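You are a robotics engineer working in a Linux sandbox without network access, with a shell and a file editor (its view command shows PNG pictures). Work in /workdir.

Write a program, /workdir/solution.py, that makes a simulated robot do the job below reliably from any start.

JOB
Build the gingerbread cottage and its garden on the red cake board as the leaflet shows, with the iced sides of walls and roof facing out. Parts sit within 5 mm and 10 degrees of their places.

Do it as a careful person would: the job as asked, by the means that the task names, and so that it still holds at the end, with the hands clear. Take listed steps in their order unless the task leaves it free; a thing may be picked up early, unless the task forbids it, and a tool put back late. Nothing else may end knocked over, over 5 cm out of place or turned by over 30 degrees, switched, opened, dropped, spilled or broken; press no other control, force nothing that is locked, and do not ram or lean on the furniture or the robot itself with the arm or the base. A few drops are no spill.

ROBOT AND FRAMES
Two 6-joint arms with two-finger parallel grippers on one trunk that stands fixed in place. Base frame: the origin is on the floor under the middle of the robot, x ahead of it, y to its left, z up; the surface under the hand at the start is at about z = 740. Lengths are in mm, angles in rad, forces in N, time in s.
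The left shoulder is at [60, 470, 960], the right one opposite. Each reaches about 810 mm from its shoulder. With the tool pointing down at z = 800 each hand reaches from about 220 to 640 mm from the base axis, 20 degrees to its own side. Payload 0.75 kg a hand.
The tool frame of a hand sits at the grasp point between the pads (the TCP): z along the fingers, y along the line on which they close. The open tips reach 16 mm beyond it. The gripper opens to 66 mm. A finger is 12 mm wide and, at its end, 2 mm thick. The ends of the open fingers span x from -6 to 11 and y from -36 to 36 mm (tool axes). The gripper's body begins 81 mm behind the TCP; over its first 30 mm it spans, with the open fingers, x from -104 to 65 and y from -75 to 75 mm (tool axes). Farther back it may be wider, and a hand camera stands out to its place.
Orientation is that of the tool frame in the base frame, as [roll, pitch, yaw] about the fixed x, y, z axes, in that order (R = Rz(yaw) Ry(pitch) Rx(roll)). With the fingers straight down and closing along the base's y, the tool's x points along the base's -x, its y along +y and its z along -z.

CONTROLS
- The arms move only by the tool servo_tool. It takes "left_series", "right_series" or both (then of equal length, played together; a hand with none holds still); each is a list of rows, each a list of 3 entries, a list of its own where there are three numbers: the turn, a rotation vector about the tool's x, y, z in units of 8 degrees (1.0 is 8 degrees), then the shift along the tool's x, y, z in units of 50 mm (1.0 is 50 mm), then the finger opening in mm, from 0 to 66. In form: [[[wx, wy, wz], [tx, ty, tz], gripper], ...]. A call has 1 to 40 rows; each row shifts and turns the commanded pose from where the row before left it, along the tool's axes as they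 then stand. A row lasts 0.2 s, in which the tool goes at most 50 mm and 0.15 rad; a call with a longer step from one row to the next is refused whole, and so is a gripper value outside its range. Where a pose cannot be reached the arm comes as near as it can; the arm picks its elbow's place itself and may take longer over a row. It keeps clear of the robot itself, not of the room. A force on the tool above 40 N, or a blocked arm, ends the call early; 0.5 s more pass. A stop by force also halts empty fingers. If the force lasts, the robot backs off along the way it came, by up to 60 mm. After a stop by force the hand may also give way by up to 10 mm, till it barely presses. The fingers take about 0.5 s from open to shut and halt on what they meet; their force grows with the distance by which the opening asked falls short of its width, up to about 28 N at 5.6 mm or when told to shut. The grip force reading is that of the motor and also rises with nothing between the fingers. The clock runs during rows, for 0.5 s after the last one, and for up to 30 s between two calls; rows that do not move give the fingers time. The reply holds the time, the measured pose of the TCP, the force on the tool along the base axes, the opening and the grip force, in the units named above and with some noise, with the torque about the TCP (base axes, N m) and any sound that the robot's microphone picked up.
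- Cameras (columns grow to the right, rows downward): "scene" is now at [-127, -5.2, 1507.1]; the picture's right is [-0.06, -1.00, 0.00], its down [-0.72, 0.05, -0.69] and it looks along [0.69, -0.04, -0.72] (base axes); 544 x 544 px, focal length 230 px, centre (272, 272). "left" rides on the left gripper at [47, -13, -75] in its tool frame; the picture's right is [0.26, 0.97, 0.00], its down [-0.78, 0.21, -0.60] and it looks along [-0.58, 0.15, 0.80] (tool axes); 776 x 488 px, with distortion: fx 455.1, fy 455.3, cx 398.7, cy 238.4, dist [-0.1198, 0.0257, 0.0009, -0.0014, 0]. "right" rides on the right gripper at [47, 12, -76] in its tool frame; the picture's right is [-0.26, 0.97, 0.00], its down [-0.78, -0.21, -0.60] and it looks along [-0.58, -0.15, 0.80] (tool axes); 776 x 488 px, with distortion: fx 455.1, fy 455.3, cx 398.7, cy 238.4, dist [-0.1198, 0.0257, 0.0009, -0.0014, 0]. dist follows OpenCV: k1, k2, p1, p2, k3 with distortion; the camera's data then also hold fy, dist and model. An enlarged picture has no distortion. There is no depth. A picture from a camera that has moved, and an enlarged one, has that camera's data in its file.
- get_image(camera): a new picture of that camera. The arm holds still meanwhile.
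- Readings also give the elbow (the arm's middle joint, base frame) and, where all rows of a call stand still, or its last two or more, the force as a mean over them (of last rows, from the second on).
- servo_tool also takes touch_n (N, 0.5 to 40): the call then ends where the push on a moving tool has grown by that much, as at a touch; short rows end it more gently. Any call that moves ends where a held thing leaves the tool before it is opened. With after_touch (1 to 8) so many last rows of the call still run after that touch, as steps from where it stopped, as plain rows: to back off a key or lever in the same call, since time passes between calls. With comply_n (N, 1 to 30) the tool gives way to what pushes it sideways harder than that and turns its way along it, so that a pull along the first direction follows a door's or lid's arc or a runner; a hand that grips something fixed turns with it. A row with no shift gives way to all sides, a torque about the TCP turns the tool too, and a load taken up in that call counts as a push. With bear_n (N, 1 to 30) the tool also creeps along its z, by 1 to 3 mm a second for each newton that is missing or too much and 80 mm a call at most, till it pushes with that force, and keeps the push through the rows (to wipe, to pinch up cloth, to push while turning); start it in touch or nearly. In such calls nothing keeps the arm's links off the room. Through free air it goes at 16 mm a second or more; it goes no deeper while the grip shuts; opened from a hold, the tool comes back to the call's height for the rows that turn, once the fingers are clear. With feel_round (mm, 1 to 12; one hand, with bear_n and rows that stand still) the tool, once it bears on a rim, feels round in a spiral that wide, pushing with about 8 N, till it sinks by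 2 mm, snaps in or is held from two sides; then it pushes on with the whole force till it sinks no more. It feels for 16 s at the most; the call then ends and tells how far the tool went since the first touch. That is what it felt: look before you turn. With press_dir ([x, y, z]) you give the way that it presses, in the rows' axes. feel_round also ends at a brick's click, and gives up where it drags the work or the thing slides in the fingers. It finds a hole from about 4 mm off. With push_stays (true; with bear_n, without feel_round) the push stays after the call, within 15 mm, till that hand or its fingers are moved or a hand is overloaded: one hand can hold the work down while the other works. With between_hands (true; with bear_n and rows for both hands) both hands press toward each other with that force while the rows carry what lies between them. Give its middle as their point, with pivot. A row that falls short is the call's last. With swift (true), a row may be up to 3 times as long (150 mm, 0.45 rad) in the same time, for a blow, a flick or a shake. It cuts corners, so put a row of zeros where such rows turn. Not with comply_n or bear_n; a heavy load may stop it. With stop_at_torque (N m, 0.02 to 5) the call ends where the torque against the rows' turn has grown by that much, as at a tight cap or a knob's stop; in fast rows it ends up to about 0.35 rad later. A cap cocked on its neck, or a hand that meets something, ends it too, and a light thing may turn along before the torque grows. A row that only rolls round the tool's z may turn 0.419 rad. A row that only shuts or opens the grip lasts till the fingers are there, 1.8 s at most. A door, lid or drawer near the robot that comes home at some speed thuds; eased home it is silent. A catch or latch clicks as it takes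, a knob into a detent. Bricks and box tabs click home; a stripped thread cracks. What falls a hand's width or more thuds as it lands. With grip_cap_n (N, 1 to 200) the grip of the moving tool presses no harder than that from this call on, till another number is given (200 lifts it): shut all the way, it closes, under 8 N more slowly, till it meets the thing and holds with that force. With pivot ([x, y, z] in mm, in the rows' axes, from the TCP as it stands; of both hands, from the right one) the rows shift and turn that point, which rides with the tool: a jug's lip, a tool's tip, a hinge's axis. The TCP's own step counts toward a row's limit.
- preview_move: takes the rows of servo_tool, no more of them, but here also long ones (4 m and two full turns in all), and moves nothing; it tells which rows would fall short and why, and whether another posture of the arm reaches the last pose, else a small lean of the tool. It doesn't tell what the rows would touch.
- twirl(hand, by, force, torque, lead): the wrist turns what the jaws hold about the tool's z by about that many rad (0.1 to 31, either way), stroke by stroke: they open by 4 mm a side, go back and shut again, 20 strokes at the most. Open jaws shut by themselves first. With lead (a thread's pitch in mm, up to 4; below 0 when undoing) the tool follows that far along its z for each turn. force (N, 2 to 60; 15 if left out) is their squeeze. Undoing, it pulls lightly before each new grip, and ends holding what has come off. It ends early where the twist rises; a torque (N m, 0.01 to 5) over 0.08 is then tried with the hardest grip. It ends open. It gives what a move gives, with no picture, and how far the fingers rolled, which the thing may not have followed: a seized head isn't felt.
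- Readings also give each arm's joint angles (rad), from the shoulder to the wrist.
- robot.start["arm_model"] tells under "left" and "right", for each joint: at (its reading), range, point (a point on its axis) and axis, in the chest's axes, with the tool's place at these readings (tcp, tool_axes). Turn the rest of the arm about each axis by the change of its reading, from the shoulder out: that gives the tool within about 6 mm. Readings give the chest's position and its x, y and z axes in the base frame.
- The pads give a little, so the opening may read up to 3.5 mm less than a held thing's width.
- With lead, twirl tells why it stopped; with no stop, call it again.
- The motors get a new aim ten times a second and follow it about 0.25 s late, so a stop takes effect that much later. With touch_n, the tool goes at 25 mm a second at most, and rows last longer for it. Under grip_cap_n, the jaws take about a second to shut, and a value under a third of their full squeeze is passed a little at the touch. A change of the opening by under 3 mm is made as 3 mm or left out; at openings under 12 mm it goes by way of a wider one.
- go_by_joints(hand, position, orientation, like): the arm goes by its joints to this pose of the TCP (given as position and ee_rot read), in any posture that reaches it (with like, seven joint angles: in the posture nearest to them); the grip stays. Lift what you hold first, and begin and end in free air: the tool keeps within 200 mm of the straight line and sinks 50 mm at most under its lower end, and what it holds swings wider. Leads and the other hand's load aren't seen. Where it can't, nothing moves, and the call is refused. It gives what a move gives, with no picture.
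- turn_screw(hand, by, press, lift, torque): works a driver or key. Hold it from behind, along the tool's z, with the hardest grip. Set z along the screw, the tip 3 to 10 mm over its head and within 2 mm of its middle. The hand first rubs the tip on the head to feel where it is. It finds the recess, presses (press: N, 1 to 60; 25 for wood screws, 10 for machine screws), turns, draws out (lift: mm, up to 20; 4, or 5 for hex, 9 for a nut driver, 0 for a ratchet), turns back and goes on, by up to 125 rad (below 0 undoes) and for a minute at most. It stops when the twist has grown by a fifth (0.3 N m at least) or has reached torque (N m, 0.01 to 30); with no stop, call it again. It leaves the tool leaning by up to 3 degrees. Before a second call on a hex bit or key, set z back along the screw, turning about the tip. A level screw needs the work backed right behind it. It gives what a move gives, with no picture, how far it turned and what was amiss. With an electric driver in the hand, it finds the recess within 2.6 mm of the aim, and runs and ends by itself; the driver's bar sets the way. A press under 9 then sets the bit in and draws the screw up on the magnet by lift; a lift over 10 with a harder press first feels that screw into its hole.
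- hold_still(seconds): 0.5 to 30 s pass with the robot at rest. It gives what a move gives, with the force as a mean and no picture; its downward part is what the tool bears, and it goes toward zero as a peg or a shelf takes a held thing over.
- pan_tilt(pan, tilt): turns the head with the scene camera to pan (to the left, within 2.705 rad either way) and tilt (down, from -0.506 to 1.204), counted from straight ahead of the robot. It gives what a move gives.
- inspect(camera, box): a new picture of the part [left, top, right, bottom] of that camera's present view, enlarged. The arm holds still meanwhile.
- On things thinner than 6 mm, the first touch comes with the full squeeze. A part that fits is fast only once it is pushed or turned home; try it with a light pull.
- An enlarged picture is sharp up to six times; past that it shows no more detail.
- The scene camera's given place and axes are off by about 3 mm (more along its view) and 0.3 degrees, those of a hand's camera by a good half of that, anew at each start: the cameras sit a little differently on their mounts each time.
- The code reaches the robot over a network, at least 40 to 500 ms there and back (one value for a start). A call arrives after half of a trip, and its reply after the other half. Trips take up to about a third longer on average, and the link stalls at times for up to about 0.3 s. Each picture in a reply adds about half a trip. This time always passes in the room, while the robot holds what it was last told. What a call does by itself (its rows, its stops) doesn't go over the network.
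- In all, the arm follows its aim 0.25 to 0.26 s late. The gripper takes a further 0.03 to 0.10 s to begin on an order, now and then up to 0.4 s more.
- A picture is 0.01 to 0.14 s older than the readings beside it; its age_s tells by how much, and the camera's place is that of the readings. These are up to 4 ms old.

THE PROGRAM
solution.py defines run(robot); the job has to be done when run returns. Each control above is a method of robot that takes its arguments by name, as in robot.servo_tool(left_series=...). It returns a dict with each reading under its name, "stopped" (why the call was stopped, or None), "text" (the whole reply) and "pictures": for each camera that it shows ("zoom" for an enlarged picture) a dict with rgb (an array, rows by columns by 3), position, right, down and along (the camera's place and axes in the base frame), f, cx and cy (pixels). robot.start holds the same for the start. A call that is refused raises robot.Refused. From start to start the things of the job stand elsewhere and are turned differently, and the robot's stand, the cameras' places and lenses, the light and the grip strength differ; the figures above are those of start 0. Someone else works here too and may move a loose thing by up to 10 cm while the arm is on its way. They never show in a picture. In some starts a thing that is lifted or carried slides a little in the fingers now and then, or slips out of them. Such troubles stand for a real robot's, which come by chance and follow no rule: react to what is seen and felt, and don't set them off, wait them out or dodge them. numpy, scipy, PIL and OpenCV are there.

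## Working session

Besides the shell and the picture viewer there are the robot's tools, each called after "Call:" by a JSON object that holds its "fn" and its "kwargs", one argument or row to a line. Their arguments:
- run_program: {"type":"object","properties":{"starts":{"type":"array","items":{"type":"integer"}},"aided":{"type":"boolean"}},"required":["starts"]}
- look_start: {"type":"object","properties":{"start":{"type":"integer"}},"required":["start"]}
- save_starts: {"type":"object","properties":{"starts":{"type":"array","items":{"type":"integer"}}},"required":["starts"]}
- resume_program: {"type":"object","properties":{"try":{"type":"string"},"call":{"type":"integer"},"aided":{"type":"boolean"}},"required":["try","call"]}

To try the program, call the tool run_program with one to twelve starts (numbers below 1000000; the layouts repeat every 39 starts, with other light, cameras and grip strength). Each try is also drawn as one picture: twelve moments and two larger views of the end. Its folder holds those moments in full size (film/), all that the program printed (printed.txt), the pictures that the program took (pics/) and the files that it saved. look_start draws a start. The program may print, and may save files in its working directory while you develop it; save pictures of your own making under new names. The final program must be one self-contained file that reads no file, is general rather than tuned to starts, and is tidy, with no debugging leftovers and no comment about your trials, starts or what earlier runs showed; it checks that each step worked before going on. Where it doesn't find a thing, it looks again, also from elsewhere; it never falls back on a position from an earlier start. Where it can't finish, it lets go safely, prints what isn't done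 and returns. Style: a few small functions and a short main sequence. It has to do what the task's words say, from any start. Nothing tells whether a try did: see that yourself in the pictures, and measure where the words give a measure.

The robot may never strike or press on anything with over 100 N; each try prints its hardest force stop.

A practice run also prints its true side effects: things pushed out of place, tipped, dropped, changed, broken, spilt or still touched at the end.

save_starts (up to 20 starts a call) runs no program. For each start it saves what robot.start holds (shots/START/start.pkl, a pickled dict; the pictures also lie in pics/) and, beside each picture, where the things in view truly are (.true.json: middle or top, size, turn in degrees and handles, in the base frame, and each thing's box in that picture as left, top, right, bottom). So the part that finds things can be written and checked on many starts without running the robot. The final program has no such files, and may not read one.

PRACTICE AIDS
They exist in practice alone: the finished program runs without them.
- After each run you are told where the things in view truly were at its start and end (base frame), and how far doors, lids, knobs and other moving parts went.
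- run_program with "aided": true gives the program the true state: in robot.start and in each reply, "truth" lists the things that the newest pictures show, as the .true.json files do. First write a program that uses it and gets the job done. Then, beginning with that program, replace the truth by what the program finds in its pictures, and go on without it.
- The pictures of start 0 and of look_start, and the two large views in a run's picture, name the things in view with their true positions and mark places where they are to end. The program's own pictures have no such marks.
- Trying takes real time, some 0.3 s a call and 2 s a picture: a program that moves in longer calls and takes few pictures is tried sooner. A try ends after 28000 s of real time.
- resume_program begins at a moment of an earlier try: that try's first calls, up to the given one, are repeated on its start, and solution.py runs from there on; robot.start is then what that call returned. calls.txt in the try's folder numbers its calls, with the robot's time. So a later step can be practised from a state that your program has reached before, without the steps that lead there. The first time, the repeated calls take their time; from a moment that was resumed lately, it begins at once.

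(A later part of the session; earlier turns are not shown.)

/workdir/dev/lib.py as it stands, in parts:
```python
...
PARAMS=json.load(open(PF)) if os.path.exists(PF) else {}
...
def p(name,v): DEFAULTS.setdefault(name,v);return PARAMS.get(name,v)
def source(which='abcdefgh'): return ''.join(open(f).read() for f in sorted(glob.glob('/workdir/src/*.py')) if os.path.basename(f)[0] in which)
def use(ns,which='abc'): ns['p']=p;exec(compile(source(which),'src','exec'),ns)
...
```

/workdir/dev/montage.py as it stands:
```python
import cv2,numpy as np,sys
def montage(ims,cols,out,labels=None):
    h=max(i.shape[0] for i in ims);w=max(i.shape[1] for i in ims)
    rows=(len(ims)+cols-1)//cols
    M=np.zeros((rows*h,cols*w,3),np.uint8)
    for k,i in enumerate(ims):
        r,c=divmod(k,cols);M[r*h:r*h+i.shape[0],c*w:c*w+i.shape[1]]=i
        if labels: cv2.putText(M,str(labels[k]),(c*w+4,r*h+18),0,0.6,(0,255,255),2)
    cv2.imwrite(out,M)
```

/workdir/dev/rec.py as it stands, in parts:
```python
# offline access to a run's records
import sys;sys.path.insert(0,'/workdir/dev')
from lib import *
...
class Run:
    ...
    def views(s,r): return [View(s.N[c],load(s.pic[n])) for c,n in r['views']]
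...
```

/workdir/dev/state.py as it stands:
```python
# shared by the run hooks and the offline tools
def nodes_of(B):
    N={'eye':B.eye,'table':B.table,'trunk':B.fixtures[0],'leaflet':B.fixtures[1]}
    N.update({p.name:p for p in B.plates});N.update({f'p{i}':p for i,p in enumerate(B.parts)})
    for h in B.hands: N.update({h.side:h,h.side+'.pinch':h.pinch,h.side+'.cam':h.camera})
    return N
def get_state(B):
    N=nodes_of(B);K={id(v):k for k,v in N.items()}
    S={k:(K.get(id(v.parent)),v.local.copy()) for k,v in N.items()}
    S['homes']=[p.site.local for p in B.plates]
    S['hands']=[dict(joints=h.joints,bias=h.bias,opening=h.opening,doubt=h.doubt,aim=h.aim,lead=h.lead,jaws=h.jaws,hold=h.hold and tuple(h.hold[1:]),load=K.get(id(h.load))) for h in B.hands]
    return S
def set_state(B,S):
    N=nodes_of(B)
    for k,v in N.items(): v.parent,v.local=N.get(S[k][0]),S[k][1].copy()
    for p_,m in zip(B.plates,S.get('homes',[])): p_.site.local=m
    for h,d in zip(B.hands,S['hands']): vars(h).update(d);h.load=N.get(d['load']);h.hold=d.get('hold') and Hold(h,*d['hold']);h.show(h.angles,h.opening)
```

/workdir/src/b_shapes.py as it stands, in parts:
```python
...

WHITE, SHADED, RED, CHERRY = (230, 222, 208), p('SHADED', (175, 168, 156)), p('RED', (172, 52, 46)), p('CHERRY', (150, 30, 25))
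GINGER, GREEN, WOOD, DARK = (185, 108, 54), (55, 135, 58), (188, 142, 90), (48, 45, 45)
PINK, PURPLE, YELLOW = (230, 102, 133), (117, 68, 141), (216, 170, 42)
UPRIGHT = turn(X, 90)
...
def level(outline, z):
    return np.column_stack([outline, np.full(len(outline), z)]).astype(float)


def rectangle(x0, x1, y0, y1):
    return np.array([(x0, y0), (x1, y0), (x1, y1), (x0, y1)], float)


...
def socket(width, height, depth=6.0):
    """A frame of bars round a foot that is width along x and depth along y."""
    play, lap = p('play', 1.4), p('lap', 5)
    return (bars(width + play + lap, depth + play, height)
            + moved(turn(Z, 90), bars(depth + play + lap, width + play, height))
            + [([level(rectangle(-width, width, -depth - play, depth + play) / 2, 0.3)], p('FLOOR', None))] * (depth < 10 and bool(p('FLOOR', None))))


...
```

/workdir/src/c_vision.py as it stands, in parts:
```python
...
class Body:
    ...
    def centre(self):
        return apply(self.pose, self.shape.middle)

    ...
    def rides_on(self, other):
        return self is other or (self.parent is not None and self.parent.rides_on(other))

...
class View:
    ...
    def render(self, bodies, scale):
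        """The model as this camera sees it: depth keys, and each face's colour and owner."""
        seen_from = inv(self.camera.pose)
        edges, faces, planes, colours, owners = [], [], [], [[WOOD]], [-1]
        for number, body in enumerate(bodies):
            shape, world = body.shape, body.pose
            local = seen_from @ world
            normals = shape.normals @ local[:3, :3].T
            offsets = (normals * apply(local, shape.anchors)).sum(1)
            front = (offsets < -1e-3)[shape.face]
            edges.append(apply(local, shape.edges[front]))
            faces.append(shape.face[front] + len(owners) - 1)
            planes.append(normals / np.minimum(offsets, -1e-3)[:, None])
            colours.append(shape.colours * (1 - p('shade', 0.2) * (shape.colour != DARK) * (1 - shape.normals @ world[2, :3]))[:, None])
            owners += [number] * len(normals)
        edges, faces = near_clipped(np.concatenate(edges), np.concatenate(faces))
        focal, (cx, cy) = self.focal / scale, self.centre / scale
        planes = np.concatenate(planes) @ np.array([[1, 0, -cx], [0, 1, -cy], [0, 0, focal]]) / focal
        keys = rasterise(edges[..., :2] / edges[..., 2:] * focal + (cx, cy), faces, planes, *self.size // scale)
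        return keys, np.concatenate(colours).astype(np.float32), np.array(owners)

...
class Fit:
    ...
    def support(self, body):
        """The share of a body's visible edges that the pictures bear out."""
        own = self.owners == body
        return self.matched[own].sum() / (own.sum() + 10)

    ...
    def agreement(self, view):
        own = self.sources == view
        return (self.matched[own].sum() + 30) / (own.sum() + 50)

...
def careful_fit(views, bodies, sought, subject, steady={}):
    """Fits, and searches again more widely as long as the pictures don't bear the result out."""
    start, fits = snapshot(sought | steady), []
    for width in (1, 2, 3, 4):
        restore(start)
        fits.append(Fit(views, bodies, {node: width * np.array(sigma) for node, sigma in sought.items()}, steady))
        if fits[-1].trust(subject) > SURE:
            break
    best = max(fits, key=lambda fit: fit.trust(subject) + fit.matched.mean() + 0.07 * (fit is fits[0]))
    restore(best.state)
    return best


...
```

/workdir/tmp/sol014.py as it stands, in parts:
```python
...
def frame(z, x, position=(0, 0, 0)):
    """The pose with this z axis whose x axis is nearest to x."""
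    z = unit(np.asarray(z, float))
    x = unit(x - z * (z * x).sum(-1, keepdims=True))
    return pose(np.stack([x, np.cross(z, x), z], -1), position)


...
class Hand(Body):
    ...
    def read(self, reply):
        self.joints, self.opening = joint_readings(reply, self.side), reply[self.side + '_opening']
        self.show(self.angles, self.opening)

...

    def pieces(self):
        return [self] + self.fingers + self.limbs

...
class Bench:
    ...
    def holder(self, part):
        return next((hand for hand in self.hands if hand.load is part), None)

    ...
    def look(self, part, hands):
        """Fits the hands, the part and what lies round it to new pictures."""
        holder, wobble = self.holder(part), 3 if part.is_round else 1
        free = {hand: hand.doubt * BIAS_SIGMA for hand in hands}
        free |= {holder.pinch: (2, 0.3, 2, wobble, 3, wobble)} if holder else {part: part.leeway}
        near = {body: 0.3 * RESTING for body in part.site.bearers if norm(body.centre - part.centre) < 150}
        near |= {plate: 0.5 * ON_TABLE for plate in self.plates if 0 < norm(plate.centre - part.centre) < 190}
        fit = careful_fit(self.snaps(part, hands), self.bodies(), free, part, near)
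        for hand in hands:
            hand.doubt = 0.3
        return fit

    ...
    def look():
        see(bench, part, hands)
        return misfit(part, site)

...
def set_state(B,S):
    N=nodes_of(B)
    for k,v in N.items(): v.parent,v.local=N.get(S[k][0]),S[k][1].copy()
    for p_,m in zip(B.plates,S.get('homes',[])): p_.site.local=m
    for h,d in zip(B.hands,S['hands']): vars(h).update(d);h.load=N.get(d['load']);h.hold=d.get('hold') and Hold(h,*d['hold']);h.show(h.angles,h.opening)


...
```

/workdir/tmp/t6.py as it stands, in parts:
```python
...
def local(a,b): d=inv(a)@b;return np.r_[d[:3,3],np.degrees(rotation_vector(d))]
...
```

View /workdir/tmp/a.png

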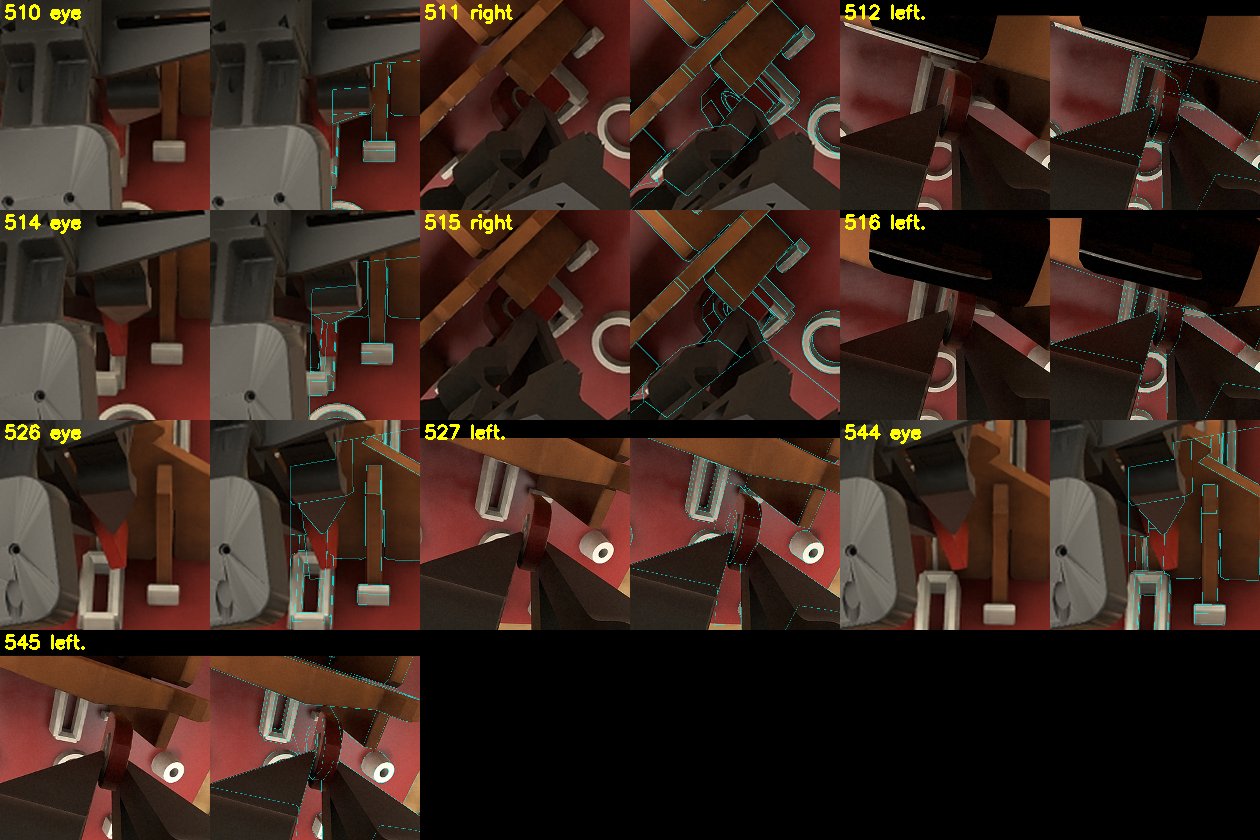

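```bash
cd /workdir && python - <<'E'
import re
def sub(f,a,b,n=1):
    f='/workdir/src/'+f;s=open(f).read();assert a in s,(f,a);open(f,'w').write(s.replace(a,b) if n==0 else s.replace(a,b,n))
open('/workdir/dev/sub.py','w').write('''def sub(f,a,b):
    import glob
    f=glob.glob('/workdir/src/'+f+'*.py')[0];s=open(f).read();assert s.count(a)==1,(f,s.count(a),a);open(f,'w').write(s.replace(a,b))
def between(f,a,b,new):
    import glob
    f=glob.glob('/workdir/src/'+f+'*.py')[0];s=open(f).read();assert s.count(a)==1,(f,a);i=s.index(a);j=s.index(b,i) if b else len(s);open(f,'w').write(s[:i]+new+s[j:])
''')
E
cat > tmp/ed.py <<'E'
import sys;sys.path.insert(0,'/workdir/dev')
from sub import *
sub('b',"p('SHADED', (175, 168, 156)), p('RED', (172, 52, 46)), p('CHERRY', (150, 30, 25))","(150, 135, 120), (165, 58, 51), (170, 50, 42)")
sub('b',"(185, 108, 54), (55, 135, 58), (188, 142, 90)","p('GINGER', (178, 104, 56)), p('GREEN', (72, 138, 66)), (188, 142, 90)")
sub('b',"""            + [([level(rectangle(-width, width, -depth - play, depth + play) / 2, 0.3)], p('FLOOR', None))] * (depth < 10 and bool(p('FLOOR', None))))""",
"""            + [([level(rectangle(-width, width, -depth - play, depth + play) / 2, 0.3)], HOLLOW)] * (depth < 10))""")
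sub('b',"PINK, PURPLE, YELLOW = (230, 102, 133), (117, 68, 141), (216, 170, 42)","PINK, PURPLE, YELLOW, HOLLOW = (230, 102, 133), (117, 68, 141), (216, 170, 42), (110, 65, 56)")
sub('c',"p('shade', 0.2)","p('shade', 0.3)")
sub('c',"0.07 * (fit is fits[0])","p('stay', 0.12) * (fit is fits[0])")
# flat parts lie flat on the pads
sub('d',"""    def pieces(self):""",'''    def level_load(self):
        """A flat part can only slide and swivel between the pads."""
        x, _, z, at = self.pinch.local[:3].T * (1, 0, 1)
        self.pinch.local = frame(z, x, at)

    def pieces(self):''')
sub('f',"""        holder, wobble = self.holder(part), 3 if part.is_round else 1
""","""        holder, wobble = self.holder(part), 3 if part.is_round else p('wob', 0.5)
        if holder and not part.is_round:
            holder.level_load()
""")
E
python tmp/ed.py
cat > dev/seq.py <<'E'
# seq.py RUNPREFIX parts: replays the held looks in sequence, so that the pinch's errors carry over
import os,sys,json
import lib;lib.PARAMS.update(eval(os.environ.get('P','{}')))
from rec import *
rows=[];t0=time.time();want=['p%d'%k for k in eval(sys.argv[2])]
for d in sorted(glob.glob(f'/workdir/runs/{sys.argv[1]}*')):
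    run=d.split('/')[-1];R=Run(run);B=R.B;keep=None;cnt={}
    for r in R.fits:
        if r['subject'] not in want or not r['truth'] or 'sought' not in r: continue
        set_state(B,r['pre']);part=R.N[r['subject']];h=B.holder(part)
        if not h or not part.rides_on(h): keep=None;continue
        cnt[part]=cnt.get(part,0)+1
        if cnt[part]>30: continue
        if keep and keep[0] is h and keep[1] is part: h.pinch.local=keep[2]
        V=R.views(r);B.snaps=lambda *a:V;f=B.look(part,[v.camera.parent for v in V[1:]]);keep=(h,part,h.pinch.local)
        def err(b):
            c=min(r['truth'],key=lambda t:norm(np.array(t['centre'])-b.centre));return b.centre-c['centre']
        e=err(part)-(err(B.parts[0])+err(B.parts[1]))/2
        if norm(e)<20 and norm((part.centre-B.board.centre)[:2])<170 and part.centre[2]<900: rows.append((part.name,norm(e[:2]),abs(e[2]),f.support(part),min(f.agreement(v) for v in V),f.sigmas[0]/list(r['sought'].values())[0][0],r['n'],run[4:]))
for name in sorted({r[0] for r in rows}):
    A=np.array([r[1:6] for r in rows if r[0]==name]);print(f'{name:12s} n {len(A):3d} xy {A[:,0].mean():.2f} p90 {np.percentile(A[:,0],90):.1f} z {A[:,1].mean():.2f} max {A[:,1].max():.1f} | sup {A[:,2].mean():.2f} min {A[:,2].min():.2f} | agr {A[:,3].mean():.2f}')
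print(os.environ.get('P'),'worst',[(r[7],r[6],round(float(np.hypot(r[1],r[2])),1)) for r in sorted(rows,key=lambda r:-np.hypot(r[1],r[2]))[:6]],f'{time.time()-t0:.0f}s')
E
cd dev; (python seq.py 014 "[4,7,8]" > ../tmp/b1.txt &
P="dict(wob=1.5,stay=.25)" python seq.py 014 "[4,7,8]" > ../tmp/b2.txt; wait); cat ../tmp/b1.txt ../tmp/b2.txt
```

```text
chimney      n  41 xy 2.30 p90 4.5 z 1.06 max 5.7 | sup 0.65 min 0.52 | agr 0.72
door         n 143 xy 1.16 p90 2.2 z 1.39 max 9.1 | sup 0.54 min 0.25 | agr 0.71
tree         n  64 xy 0.92 p90 1.8 z 0.54 max 5.0 | sup 0.74 min 0.51 | agr 0.72
None worst [('start3', 486, 9.2), ('start7', 497, 7.7), ('start3', 693, 6.6), ('start12', 607, 5.4), ('start12', 611, 5.3), ('start2', 777, 5.1)] 224s
chimney      n  40 xy 1.99 p90 4.1 z 0.93 max 4.2 | sup 0.66 min 0.47 | agr 0.73
door         n 143 xy 1.14 p90 2.1 z 1.62 max 9.4 | sup 0.54 min 0.26 | agr 0.71
tree         n  64 xy 0.93 p90 1.8 z 0.54 max 4.7 | sup 0.74 min 0.57 | agr 0.72
dict(wob=1.5,stay=.25) worst [('start3', 486, 9.6), ('start12', 376, 8.0), ('start7', 497, 7.7), ('start16', 414, 6.9), ('start16', 416, 6.8), ('start12', 379, 6.7)] 224s
```

```bash
cd /workdir && ls && wc -l src/*.py dev/*.py && cat src/a_geometry.py src/b_shapes.py
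```

```text
dev
pics
runs
shots
solution.py
src
start0
tmp
   123 src/a_geometry.py
   293 src/b_shapes.py
   396 src/c_vision.py
   162 src/d_hand.py
   249 src/e_plan.py
   311 src/f_bench.py
   227 src/g_skills.py
   104 dev/ba.py
    59 dev/ba2.py
    45 dev/base.py
    18 dev/bench.py
    20 dev/bench2.py
     8 dev/build.py
    14 dev/crop.py
    19 dev/descents.py
    24 dev/e1.py
    32 dev/e2.py
    34 dev/e3.py
    24 dev/e4.py
    51 dev/e5.py
    40 dev/fake.py
    11 dev/forces.py
    98 dev/hooks.py
    22 dev/idt.py
    17 dev/k2.py
    34 dev/kin.py
    23 dev/layouts.py
    25 dev/lib.py
     5 dev/mont.py
     9 dev/montage.py
    36 dev/pt.py
     8 dev/pt2.py
    14 dev/pts.py
    34 dev/rec.py
    22 dev/seq.py
    17 dev/state.py
     6 dev/sub.py
    31 dev/vt.py
    28 dev/x1.py
    10 dev/x2.py
    10 dev/x3.py
    32 dev/x4.py
  2745 total
"""Builds the gingerbread cottage and its garden on the cake board.

The program keeps a model of every thing on the table and fits it to the camera pictures.
Each part is picked, passed between the hands where needed, steered over its place by sight,
eased in and checked. Lengths are in mm, poses are 4 x 4 matrices.
"""
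import itertools
from collections import namedtuple
from contextlib import suppress
from functools import cached_property

import cv2
import numpy as np
from numpy.linalg import inv, norm
from scipy.spatial import cKDTree
from scipy.spatial.transform import Rotation

TABLE = 740.0
PLATE = 12.0
SLOPE = 40.0
X, Y, Z = np.eye(3)
RANDOM = np.random.default_rng(1)


class Setback(Exception):
    """A step didn't work, so it has to be looked at and tried again."""


# ---------------------------------------------------------------- poses

def pose(rotation=np.eye(3), position=(0, 0, 0)):
    matrix = np.zeros(np.shape(rotation)[:-2] + (4, 4))
    matrix[..., :3, :3], matrix[..., :3, 3], matrix[..., 3, 3] = rotation, position, 1
    return matrix


def shift(x=0.0, y=0.0, z=0.0):
    return pose(position=(x, y, z))


def turn(axis, degrees):
    return pose(Rotation.from_rotvec(np.multiply.outer(np.radians(degrees), axis)).as_matrix())


def apply(matrix, points):
    offset = matrix[:3, 3] if matrix.ndim == 2 else matrix[:, None, :3, 3]
    return np.asarray(points, float) @ matrix[..., :3, :3].swapaxes(-1, -2) + offset


def unit(vectors):
    return vectors / (norm(vectors, axis=-1, keepdims=True) + 1e-12)


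def rotation_vector(matrix):
    return Rotation.from_matrix(matrix[..., :3, :3]).as_rotvec()


def gap(a, b):
    """Distance in mm and angle in degrees between two poses."""
    cosine = ((a * b)[..., :3, :3].sum((-1, -2)) - 1) / 2
    return norm((a - b)[..., :3, 3], axis=-1), np.degrees(np.arccos(cosine.clip(-1, 1)))


def frame(z, x, position=(0, 0, 0)):
    """The pose with this z axis whose x axis is nearest to x."""
    z = unit(np.asarray(z, float))
    x = unit(x - z * (z * x).sum(-1, keepdims=True))
    return pose(np.stack([x, np.cross(z, x), z], -1), position)


def straight(a, b, count):
    """Poses along the straight way from a to b."""
    step, shares = inv(a) @ b, np.linspace(0, 1, count)[:, None]
    return a @ pose(Rotation.from_rotvec(shares * rotation_vector(step)).as_matrix(), shares * step[:3, 3])


def thinned(points, spacing):
    """One of the points from each cell of a grid."""
    return points[np.unique(np.round(points / spacing), axis=0, return_index=True)[1]]


# ---------------------------------------------------------------- arm kinematics

SHOULDER = {'left': np.array([60, 470, 960.0]), 'right': np.array([60, -470, 960.0])}
MIRROR = {'left': np.array([-1, 1, 1, -1, 1, -1]), 'right': np.ones(6)}
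UPPER_ARM, FOREARM, HAND = np.array([59.55, 0, 300]), 300.0, 199.8


def spin(axis, angle):
    """Rotation matrices about axis number 0, 1 or 2."""
    i, j = (axis + 1) % 3, (axis + 2) % 3
    matrix = np.zeros(np.shape(angle) + (3, 3))
    matrix[..., axis, axis] = 1
    matrix[..., i, i] = matrix[..., j, j] = np.cos(angle)
    matrix[..., j, i], matrix[..., i, j] = np.sin(angle), -np.sin(angle)
    return matrix


def links(side, joints):
    """Poses of the upper arm, the forearm and the tool."""
    q = (joints * MIRROR[side]).T
    upper = pose(spin(2, q[0]) @ spin(1, q[1]), SHOULDER[side])
    fore = upper @ pose(spin(1, q[2]) @ spin(2, q[3]), UPPER_ARM)
    return upper, fore, fore @ pose(spin(1, q[4]) @ spin(2, q[5]), FOREARM * Z) @ shift(z=HAND)


def tool_pose(side, joints):
    return links(side, joints)[2]


def joints_for(side, tool):
    """Joint angles for a tool pose or an array of them; NaN where the arm is too short."""
    wrist = tool[..., :3, 3] - HAND * tool[..., :3, 2] - SHOULDER[side]
    upper, crook = norm(UPPER_ARM), np.arctan2(UPPER_ARM[0], UPPER_ARM[2])
    cosine = ((wrist ** 2).sum(-1) - upper ** 2 - FOREARM ** 2) / (2 * upper * FOREARM)
    bend = np.arccos(np.where(abs(cosine) <= 1, cosine, np.nan))
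    waist = np.arctan2(wrist[..., 1], wrist[..., 0])
    lean = (np.arctan2(norm(wrist[..., :2], axis=-1), wrist[..., 2]) - crook
            - np.arctan2(FOREARM * np.sin(bend), upper + FOREARM * np.cos(bend)))
    rest = (spin(2, waist) @ spin(1, lean + bend + crook)).swapaxes(-1, -2) @ tool[..., :3, :3]
    hand = [np.arctan2(rest[..., 1, 2], rest[..., 0, 2]), np.arccos(rest[..., 2, 2].clip(-1, 1)),
            np.arctan2(rest[..., 2, 1], -rest[..., 2, 0])]
    return np.stack([waist, lean, bend + crook] + hand, -1) * MIRROR[side]


# ---------------------------------------------------------------- shapes

WHITE, SHADED, RED, CHERRY = (230, 222, 208), (150, 135, 120), (165, 58, 51), (170, 50, 42)
GINGER, GREEN, WOOD, DARK = p('GINGER', (178, 104, 56)), p('GREEN', (72, 138, 66)), (188, 142, 90), (48, 45, 45)
PINK, PURPLE, YELLOW, HOLLOW = (230, 102, 133), (117, 68, 141), (216, 170, 42), (110, 65, 56)
UPRIGHT = turn(X, 90)


class Shape:
    """A solid given as faces: (loops of corners, colour), the outer loop counter-clockwise."""

    def __init__(self, faces, grain=3):
        self.faces, self.grain = faces, grain
        loops = [(k, loop) for k, (face, _) in enumerate(faces) for loop in face]
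        self.face = np.concatenate([[k] * len(loop) for k, loop in loops])
        self.edges = np.concatenate([np.stack([loop, np.roll(loop, -1, 0)], 1) for _, loop in loops])
        spans = np.array([np.cross(face[0], np.roll(face[0], -1, 0)).sum(0) for face, _ in faces])
        self.normals, self.areas = unit(spans), norm(spans, axis=1) / 2
        self.anchors = np.array([face[0].mean(0) for face, _ in faces])
        self.colours = np.array([colour for _, colour in faces], np.float32)
        low, high = self.edges.min((0, 1)), self.edges.max((0, 1))
        self.middle, self.radius, self.colour = (low + high) / 2, norm(high - low) / 2, faces[0][1]

    def grid(self, face, spacing, inset):
        """Points on a face that lie this far within its edges."""
        loops = self.faces[face][0]
        plane = frame(self.normals[face], loops[0][1] - loops[0][0], loops[0][0])
        spots, within = insets([apply(inv(plane), loop)[:, :2] for loop in loops], spacing)
        return apply(plane, level(spots[within > inset], 0))

    @cached_property
    def cloud(self):
        """Points all over the surface, its edges included."""
        return thinned(np.vstack([self.grid(k, self.grain, -0.7) for k in range(len(self.faces))]), 0.7 * self.grain)

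    @cached_property
    def skin(self):
        """Points spread evenly over the surface, and the face that each lies on."""
        grids = [self.grid(k, (self.areas.sum() / 8000) ** 0.5, 0.1) for k in range(len(self.faces))]
        face = np.repeat(range(len(grids)), [len(grid) for grid in grids])
        areas = np.cumsum(self.areas[face] / np.bincount(face)[face])
        picks = np.searchsorted(areas, np.linspace(0.001, 0.999, 600) * areas[-1])
        return np.vstack(grids)[picks], face[picks]

    @cached_property
    def heart(self):
        """The middle of what has the main colour."""
        points, face = self.skin
        return points[(self.colours[face] == self.colour).all(1)].mean(0)


def insets(loops, spacing):
    """A grid over a flat face with holes, and how far within its edges each spot lies."""
    ranges = [np.linspace(a, b, int((b - a) / spacing) + 2) for a, b in zip(loops[0].min(0), loops[0].max(0))]
    spots = list(itertools.product(*ranges))
    outer, *holes = [[cv2.pointPolygonTest(loop, spot, True) for spot in spots] for loop in map(np.float32, loops)]
    return np.array(spots), np.min([outer, *-np.array(holes)], 0)


def moved(matrix, faces):
    return [([apply(matrix, loop) for loop in loops], colour) for loops, colour in faces]


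def level(outline, z):
    return np.column_stack([outline, np.full(len(outline), z)]).astype(float)


def rectangle(x0, x1, y0, y1):
    return np.array([(x0, y0), (x1, y0), (x1, y1), (x0, y1)], float)


def arc(x, y, radius, start=0, end=360, steps=16):
    angles = np.radians(np.linspace(start, end, steps + 1))
    return np.column_stack([x + radius * np.cos(angles), y + radius * np.sin(angles)])


def mirrored(half):
    """A whole outline from its right half, listed upward."""
    return np.array(list(half) + [(-x, y) for x, y in half[::-1] if x], float)


def sleeve(rings, colour):
    return [([np.array([a[i - 1], a[i], b[i], b[i - 1]])], colour)
            for a, b in zip(rings, rings[1:]) for i in range(len(a))]


def loft(rings, colour):
    return sleeve(rings, colour) + [([rings[0][::-1]], colour), ([rings[-1]], colour)]


def prism(outline, z0, z1, colour):
    return loft([level(outline, z0), level(outline, z1)], colour)


def box(x0, x1, y0, y1, z0, z1, colour):
    return prism(rectangle(x0, x1, y0, y1), z0, z1, colour)


def circles(profile):
    return [level(arc(0, 0, radius)[:-1], z) for radius, z in profile]


def collar(foot, top, mouth, bore, height, throat):
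    """A round socket."""
    return (sleeve(circles([(foot, 0), (top, height), (mouth, height)]), WHITE)
            + sleeve(circles([(mouth, height), (bore, throat), (bore, 0)]), SHADED))


def bars(length, span, height):
    """Two bevelled bars along x with a gap of span between them."""
    near, thick, bevel = span / 2, p('bar_w', 5), p('bar_b', 2)
    section = [(near, 0), (near + thick, 0), (near + thick, height - p('bar_r', 0.8)), (near + thick - p('bar_r', 0.8), height),
               (near + bevel, height), (near, height - p('bar_d', 3))]
    bar = moved(frame(X, Y), prism(section, -length / 2, length / 2, WHITE))
    bar[0] = (bar[0][0], SHADED)
    return bar + moved(turn(Z, 180), bar)


def socket(width, height, depth=6.0):
    """A frame of bars round a foot that is width along x and depth along y."""
    play, lap = p('play', 1.4), p('lap', 5)
    return (bars(width + play + lap, depth + play, height)
            + moved(turn(Z, 90), bars(depth + play + lap, width + play, height))
            + [([level(rectangle(-width, width, -depth - play, depth + play) / 2, 0.3)], HOLLOW)] * (depth < 10))


def slab(length, width, radius, colour):
    x, y = length / 2 - radius, width / 2 - radius
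    corners = [(x, y), (-x, y), (-x, -y), (x, -y)]
    outline = np.vstack([arc(*c, radius, 90 * k, 90 * k + 90, 3) for k, c in enumerate(corners)])
    return prism(outline, -PLATE, 0, colour)


def cookie(outline, icing, colour=GINGER, holes=(), both_sides=False):
    """A flat part, x across, z up and iced on its -y side."""
    rings = [outline] + [hole[::-1] for hole in holes]
    faces = [([level(r, 3) for r in rings], colour), ([level(r, -3)[::-1] for r in rings], colour)]
    for ring in rings:
        faces += sleeve([level(ring, -3), level(ring, 3)], colour)
    for line in icing:
        line = np.array(line, float)
        beside = unit(np.gradient(line, axis=0)) @ [[0, -1], [1, 0]] * p('ice_w', 0.95)
        band = [([level(np.vstack([line + beside, (line - beside)[::-1]]), 3 + p('ice_h', 0.7))], WHITE)]
        faces += band + (moved(turn(Y, 180), band) if both_sides else [])
    return Shape(moved(UPRIGHT, faces))


def window(x, z, half):
    steps = (-half, 0, half)
    return ([[(x - half, z + d), (x + half, z + d)] for d in steps]
            + [[(x + d, z - half), (x + d, z + half)] for d in steps])


def slot(mouth, end):
    """The outline of a cross-lap slot at x = 45, from its inner to its outer lip."""
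    half, lip = p('slot_w', 3.7), mouth + np.sign(end - mouth) * 2
    return [(43 - half, mouth), (45 - half, lip), (45 - half, end), (45 + half, end),
            (45 + half, lip), (47 + half, mouth)]


PEAK = p('eave', 56) + 65 * np.tan(np.radians(SLOPE))


def wall_shape():
    outline = mirrored([(65, 0), (65, 66)] + slot(66, p('wslot', 32))[::-1])
    x, z, half = p('wwx', 19), p('wwz', 33), p('wwh', 11)
    return cookie(outline, window(x, z, half) + window(-x, z, half))


def gable_shape(with_door):
    a, b, top = p('tab0', 52.4), p('tab1', 36.4), p('tabh', 9.5)
    tab = np.array([(a, 0), (a, top - 2), (a - 2, top), (b + 2, top), (b, top - 2), (b, 0)])
    tab = apply(shift(0, PEAK) @ turn(Z, -SLOPE), level(tab, 0))[:, :2]
    doorway = [(0, p('dw3', 43)), (p('dw1', 9.2), p('dw2', 39.2)), (13, p('dw0', 30)), (13, 0)] if with_door else []
    outline = mirrored(doorway + slot(0, p('gslot', 34)) + [(65, 0), (65, p('eave', 56)), *tab, (0, PEAK)])
    z, r = p('rwz', 77), p('rwr', 10.7)
    icing = [arc(0, z, r), [(-r, z), (r, z)], [(0, z - r), (0, z + r)]]
    r = p('archr', 17)
    arch = [[(r, 2), *arc(0, p('archz', 30), r, 0, 180, 8), (-r, 2)]]
    return cookie(outline, icing + (arch if with_door else window(0, p('gwz', 33), p('gwh', 14))))


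def roof_shape():
    x, z = p('notchx', 5.5), p('notchz', 87.2)
    outline = mirrored([(65, 0), (65, 92), (x, 92), (x, z)])
    h = p('holew', 4.5)
    holes = [rectangle(x - h, x + h, p('hole0', 38.5), p('hole1', 56.8)) for x in (-45, 45)]
    icing = [arc(16 * k - 8 * (count - 1), p('scz', 12.5) + p('scd', 16) * row, p('scr', 7.8), 180, 360, 5)
             for row, count in enumerate((8, 7, 4, 3, 8)) for k in range(count)]
    return cookie(outline, icing, holes=holes)


def door_shape():
    outline = mirrored([(10.5, 0), (12, 1.5), (12, p('do0', 30)), (p('do1', 8.5), p('do2', 38.5)), (0, 42)])
    return cookie(outline, [arc(0, p('doz', 27.5), p('dor', 6))], CHERRY, both_sides=True)


def tree_shape():
    w = p('trw', 9.5)
    outline = mirrored([(w - 3, 0), (w, 3), (w, p('tr0', 16)), (23, p('tr0', 16)), (p('tr1', 11), p('tr2', 36)), (p('tr3', 17.3), p('tr2', 36)),
                        (p('tr4', 6.5), p('tr5', 54)), (p('tr6', 11.5), p('tr5', 54)), (0, 72)])
    icing = [[(-x, z + sag), (-x / 2, z), (x / 2, z), (x, z + sag)]
             for x, z, sag in ((15, p('ga0', 20.7), 3), (11, p('ga1', 39.7), 3), (p('ga3', 6), p('ga2', 57), 2))]
    return cookie(outline, icing, GREEN, both_sides=True)


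def fence_shape():
    z = p('fe0', 28)
    outline = mirrored([(25, 0), (27, 2), (27, z), (18, 37), (9, z), (0, 37)])
    icing = [[(-24, p('fe1', 20.5)), (24, p('fe1', 20.5))]] + [[(x, p('fe2', 13)), (x, p('fe3', 30.5))] for x in (-18, 0, 18)]
    return cookie(outline, icing, both_sides=True)


def chimney_shape():
    x, y, z, top = p('chx', 15), p('chy', 12), p('chz', 11.5), p('chtop', 32.5)
    section = mirrored([(x - z / np.tan(np.radians(SLOPE)), z), (x, 0), (x, top)])
    return Shape(moved(UPRIGHT, prism(section, -y, y, GINGER)) + box(-16, 16, -13, 13, top, 38, WHITE)
                 + box(-p('tox', 3), p('tox', 3), -p('toy', 4), p('toy', 4), p('toz', 0.5), z, GINGER))


def lollipop_shape():
    heights = np.array([-10.2, -9, -p('b2', 7.4), -p('b1', 5), -1.8, 1.8, p('b1', 5), p('b2', 7.4), 9, 10.2]) / 10.4
    rings = circles(np.column_stack([np.sqrt(1 - heights ** 2), heights]) * p('ballr', 10.4) + (0, p('ballz', 52.5)))
    ball = [(loops, WHITE if k // 16 in (2, 6) else PINK) for k, (loops, _) in enumerate(loft(rings, PINK))]
    return Shape(ball + loft(circles([(p('stick', 2.5), 0), (p('stick', 2.5), 43)]), WHITE))


def gumdrop_shape(colour):
    return Shape(loft(circles([(p('ua', 8.9), 0), (p('ub', 8.5), p('uc', 12)), (p('ud', 6.6), p('ue', 16.6)), (p('uf', 3.3), p('ug', 19.3)), (0.5, p('uh', 20))]), colour))


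ACROSS = turn(Z, -90)
HOUSE = shift(p('house', 45))
DOOR_PLACE = shift(p('doorx', -22), p('doory', -18.5))
TREE_PLACES = [shift(x, y) @ ACROSS for x, y in ((p('tx0', 88), p('ty', 110)), (p('tx1', 18), p('ty', 110)), (p('tx0', 88), -p('ty', 110)))]
LOLLIPOP_PLACES = [shift(p('lx', -46), y) for y in (p('ly', 95), -p('ly', 95))]
FENCE_PLACES = [shift(p('fx', -102), y) @ ACROSS for y in (p('fy', 98), -p('fy', 98))]
RING_PLACES = [shift(x, y) for x in (p('rx0', -62), p('rx1', -105)) for y in (p('ry', 30), -p('ry', 30))]
RACK_SLOTS = [shift(54 * k - 135, -20) @ ACROSS for k in range(6)]
RACK_DOOR, RACK_CHIMNEY = shift(-110, -20 + 110), shift(-35, -20 + 110) @ ACROSS
TRAY_TREES = [shift(p('ttx', 70), y) @ ACROSS for y in (75, 0, -75)]
TRAY_FENCES = [shift(p('ttx', 70) - 130, y) @ ACROSS for y in (50, -50)]
TRAY_CONES = [shift(p('tcx', 0), y) for y in (p('tcy', 50), p('tcy2', -30))]
TRAY_RINGS = [shift(p('trx', -125), y * p('try', 25) + p('try0', 0)) for y in (-3, -1, 1, 3)]


def spread(places, faces):
    return [face for place in places for face in moved(place, faces)]


def board_shape():
    rails = bars(p('rail_l', 74), 6 + p('play', 1.4), p('rail_h', 7)) + moved(turn(Z, 90), bars(p('stop_l', 13), p('stop_s', 131.4), p('stop_h', 7)))
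    return Shape(slab(p('bl', 250), p('bw', 280), 1.5, RED) + spread([HOUSE @ shift(y=45), HOUSE @ shift(y=-45)], rails)
                 + moved(DOOR_PLACE, socket(24, p('door_h', 12))) + spread(TREE_PLACES, socket(2 * p('trw', 9.5), p('tree_h', 12)))
                 + spread(FENCE_PLACES, socket(54, p('fence_h', 12)))
                 + spread(LOLLIPOP_PLACES, collar(p('c0', 9.7), p('c1', 7.8), p('c2', 3.3), p('c2', 3.3), p('c_h', 16), 15))
                 + spread(RING_PLACES, collar(p('r0', 13.5), p('r1', 13), p('r2', 10.3), p('r3', 10), p('r_h', 6), 2)))


def rack_shape():
    holders = [face for place, height in zip(RACK_SLOTS, (p('h0', 12), p('h0', 12), p('h1', 22), p('h1', 22), p('h2', 14), p('h2', 14)))
               for face in moved(place, socket(130, height))]
    return Shape(moved(shift(p('rox', 0), p('roy', 0)), slab(p('rl', 318), p('rw', 228), 10, WHITE)) + holders + moved(RACK_DOOR, socket(24, p('h3', 12)))
                 + moved(RACK_CHIMNEY, socket(30, p('h4', 5), 24)))


def tray_shape():
    return Shape(moved(shift(0, p('toy0', 0)), slab(p('tl', 290), p('tw', 225), 10, WHITE)) + spread(TRAY_TREES, socket(2 * p('trw', 9.5), p('h5', 12)))
                 + spread(TRAY_FENCES, socket(54, p('h6', 12)))
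                 + spread(TRAY_CONES, collar(p('tc0', 8), p('tc1', 6.5), 3.3, 3.3, p('tc_h', 16), 15))
                 + spread(TRAY_RINGS, collar(p('tr_0', 12.5), p('tr_0', 12.5), p('tr_1', 10), p('tr_1', 10), p('tr_h', 3), 2)))


def leaflet_shape():
    return Shape(moved(shift(190, 0, -PLATE) @ turn(Y, 20), box(0, 4, -215, 215, 0, 297, WHITE)), grain=8)


def finger_shapes(sign):
    """The wedge and the root of the finger on the tool's +y or -y side, with its pad at y = 0."""
    wedge = loft([level(rectangle(-20.5, 17.7, 5.3, 22.9), -32.2), level(rectangle(-1.9, 7.9, -0.1, 1.7), 16)], DARK)
    outline = mirrored([(18, -70), (28, -53), (27.5, -46.3), (24.7, -42), (17, -32.2)])
    root = moved(UPRIGHT, prism(outline, -26, -6.8, DARK))
    return [Shape([([face[::sign] * (1, sign, 1)], DARK) for (face,), _ in faces]) for faces in (wedge, root)]


def palm_shape(side):
    """The gripper's rail, motor, cameras and wrist."""
    lens = -13 if side == 'left' else 13
    return Shape(box(-20, 20, -75, 75, -95, -70, DARK) + box(-34, 32, -35, 35, -94, -80, DARK)
                 + box(-38, 15, -17, 17, -165, -93, DARK) + box(-114, -38, -22, 22, -134, -92, DARK)
                 + box(30, 64, lens - 9, lens + 9, -91, -77, DARK) + box(-22, 22, -28, 28, -220, -135, DARK), grain=6)
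```

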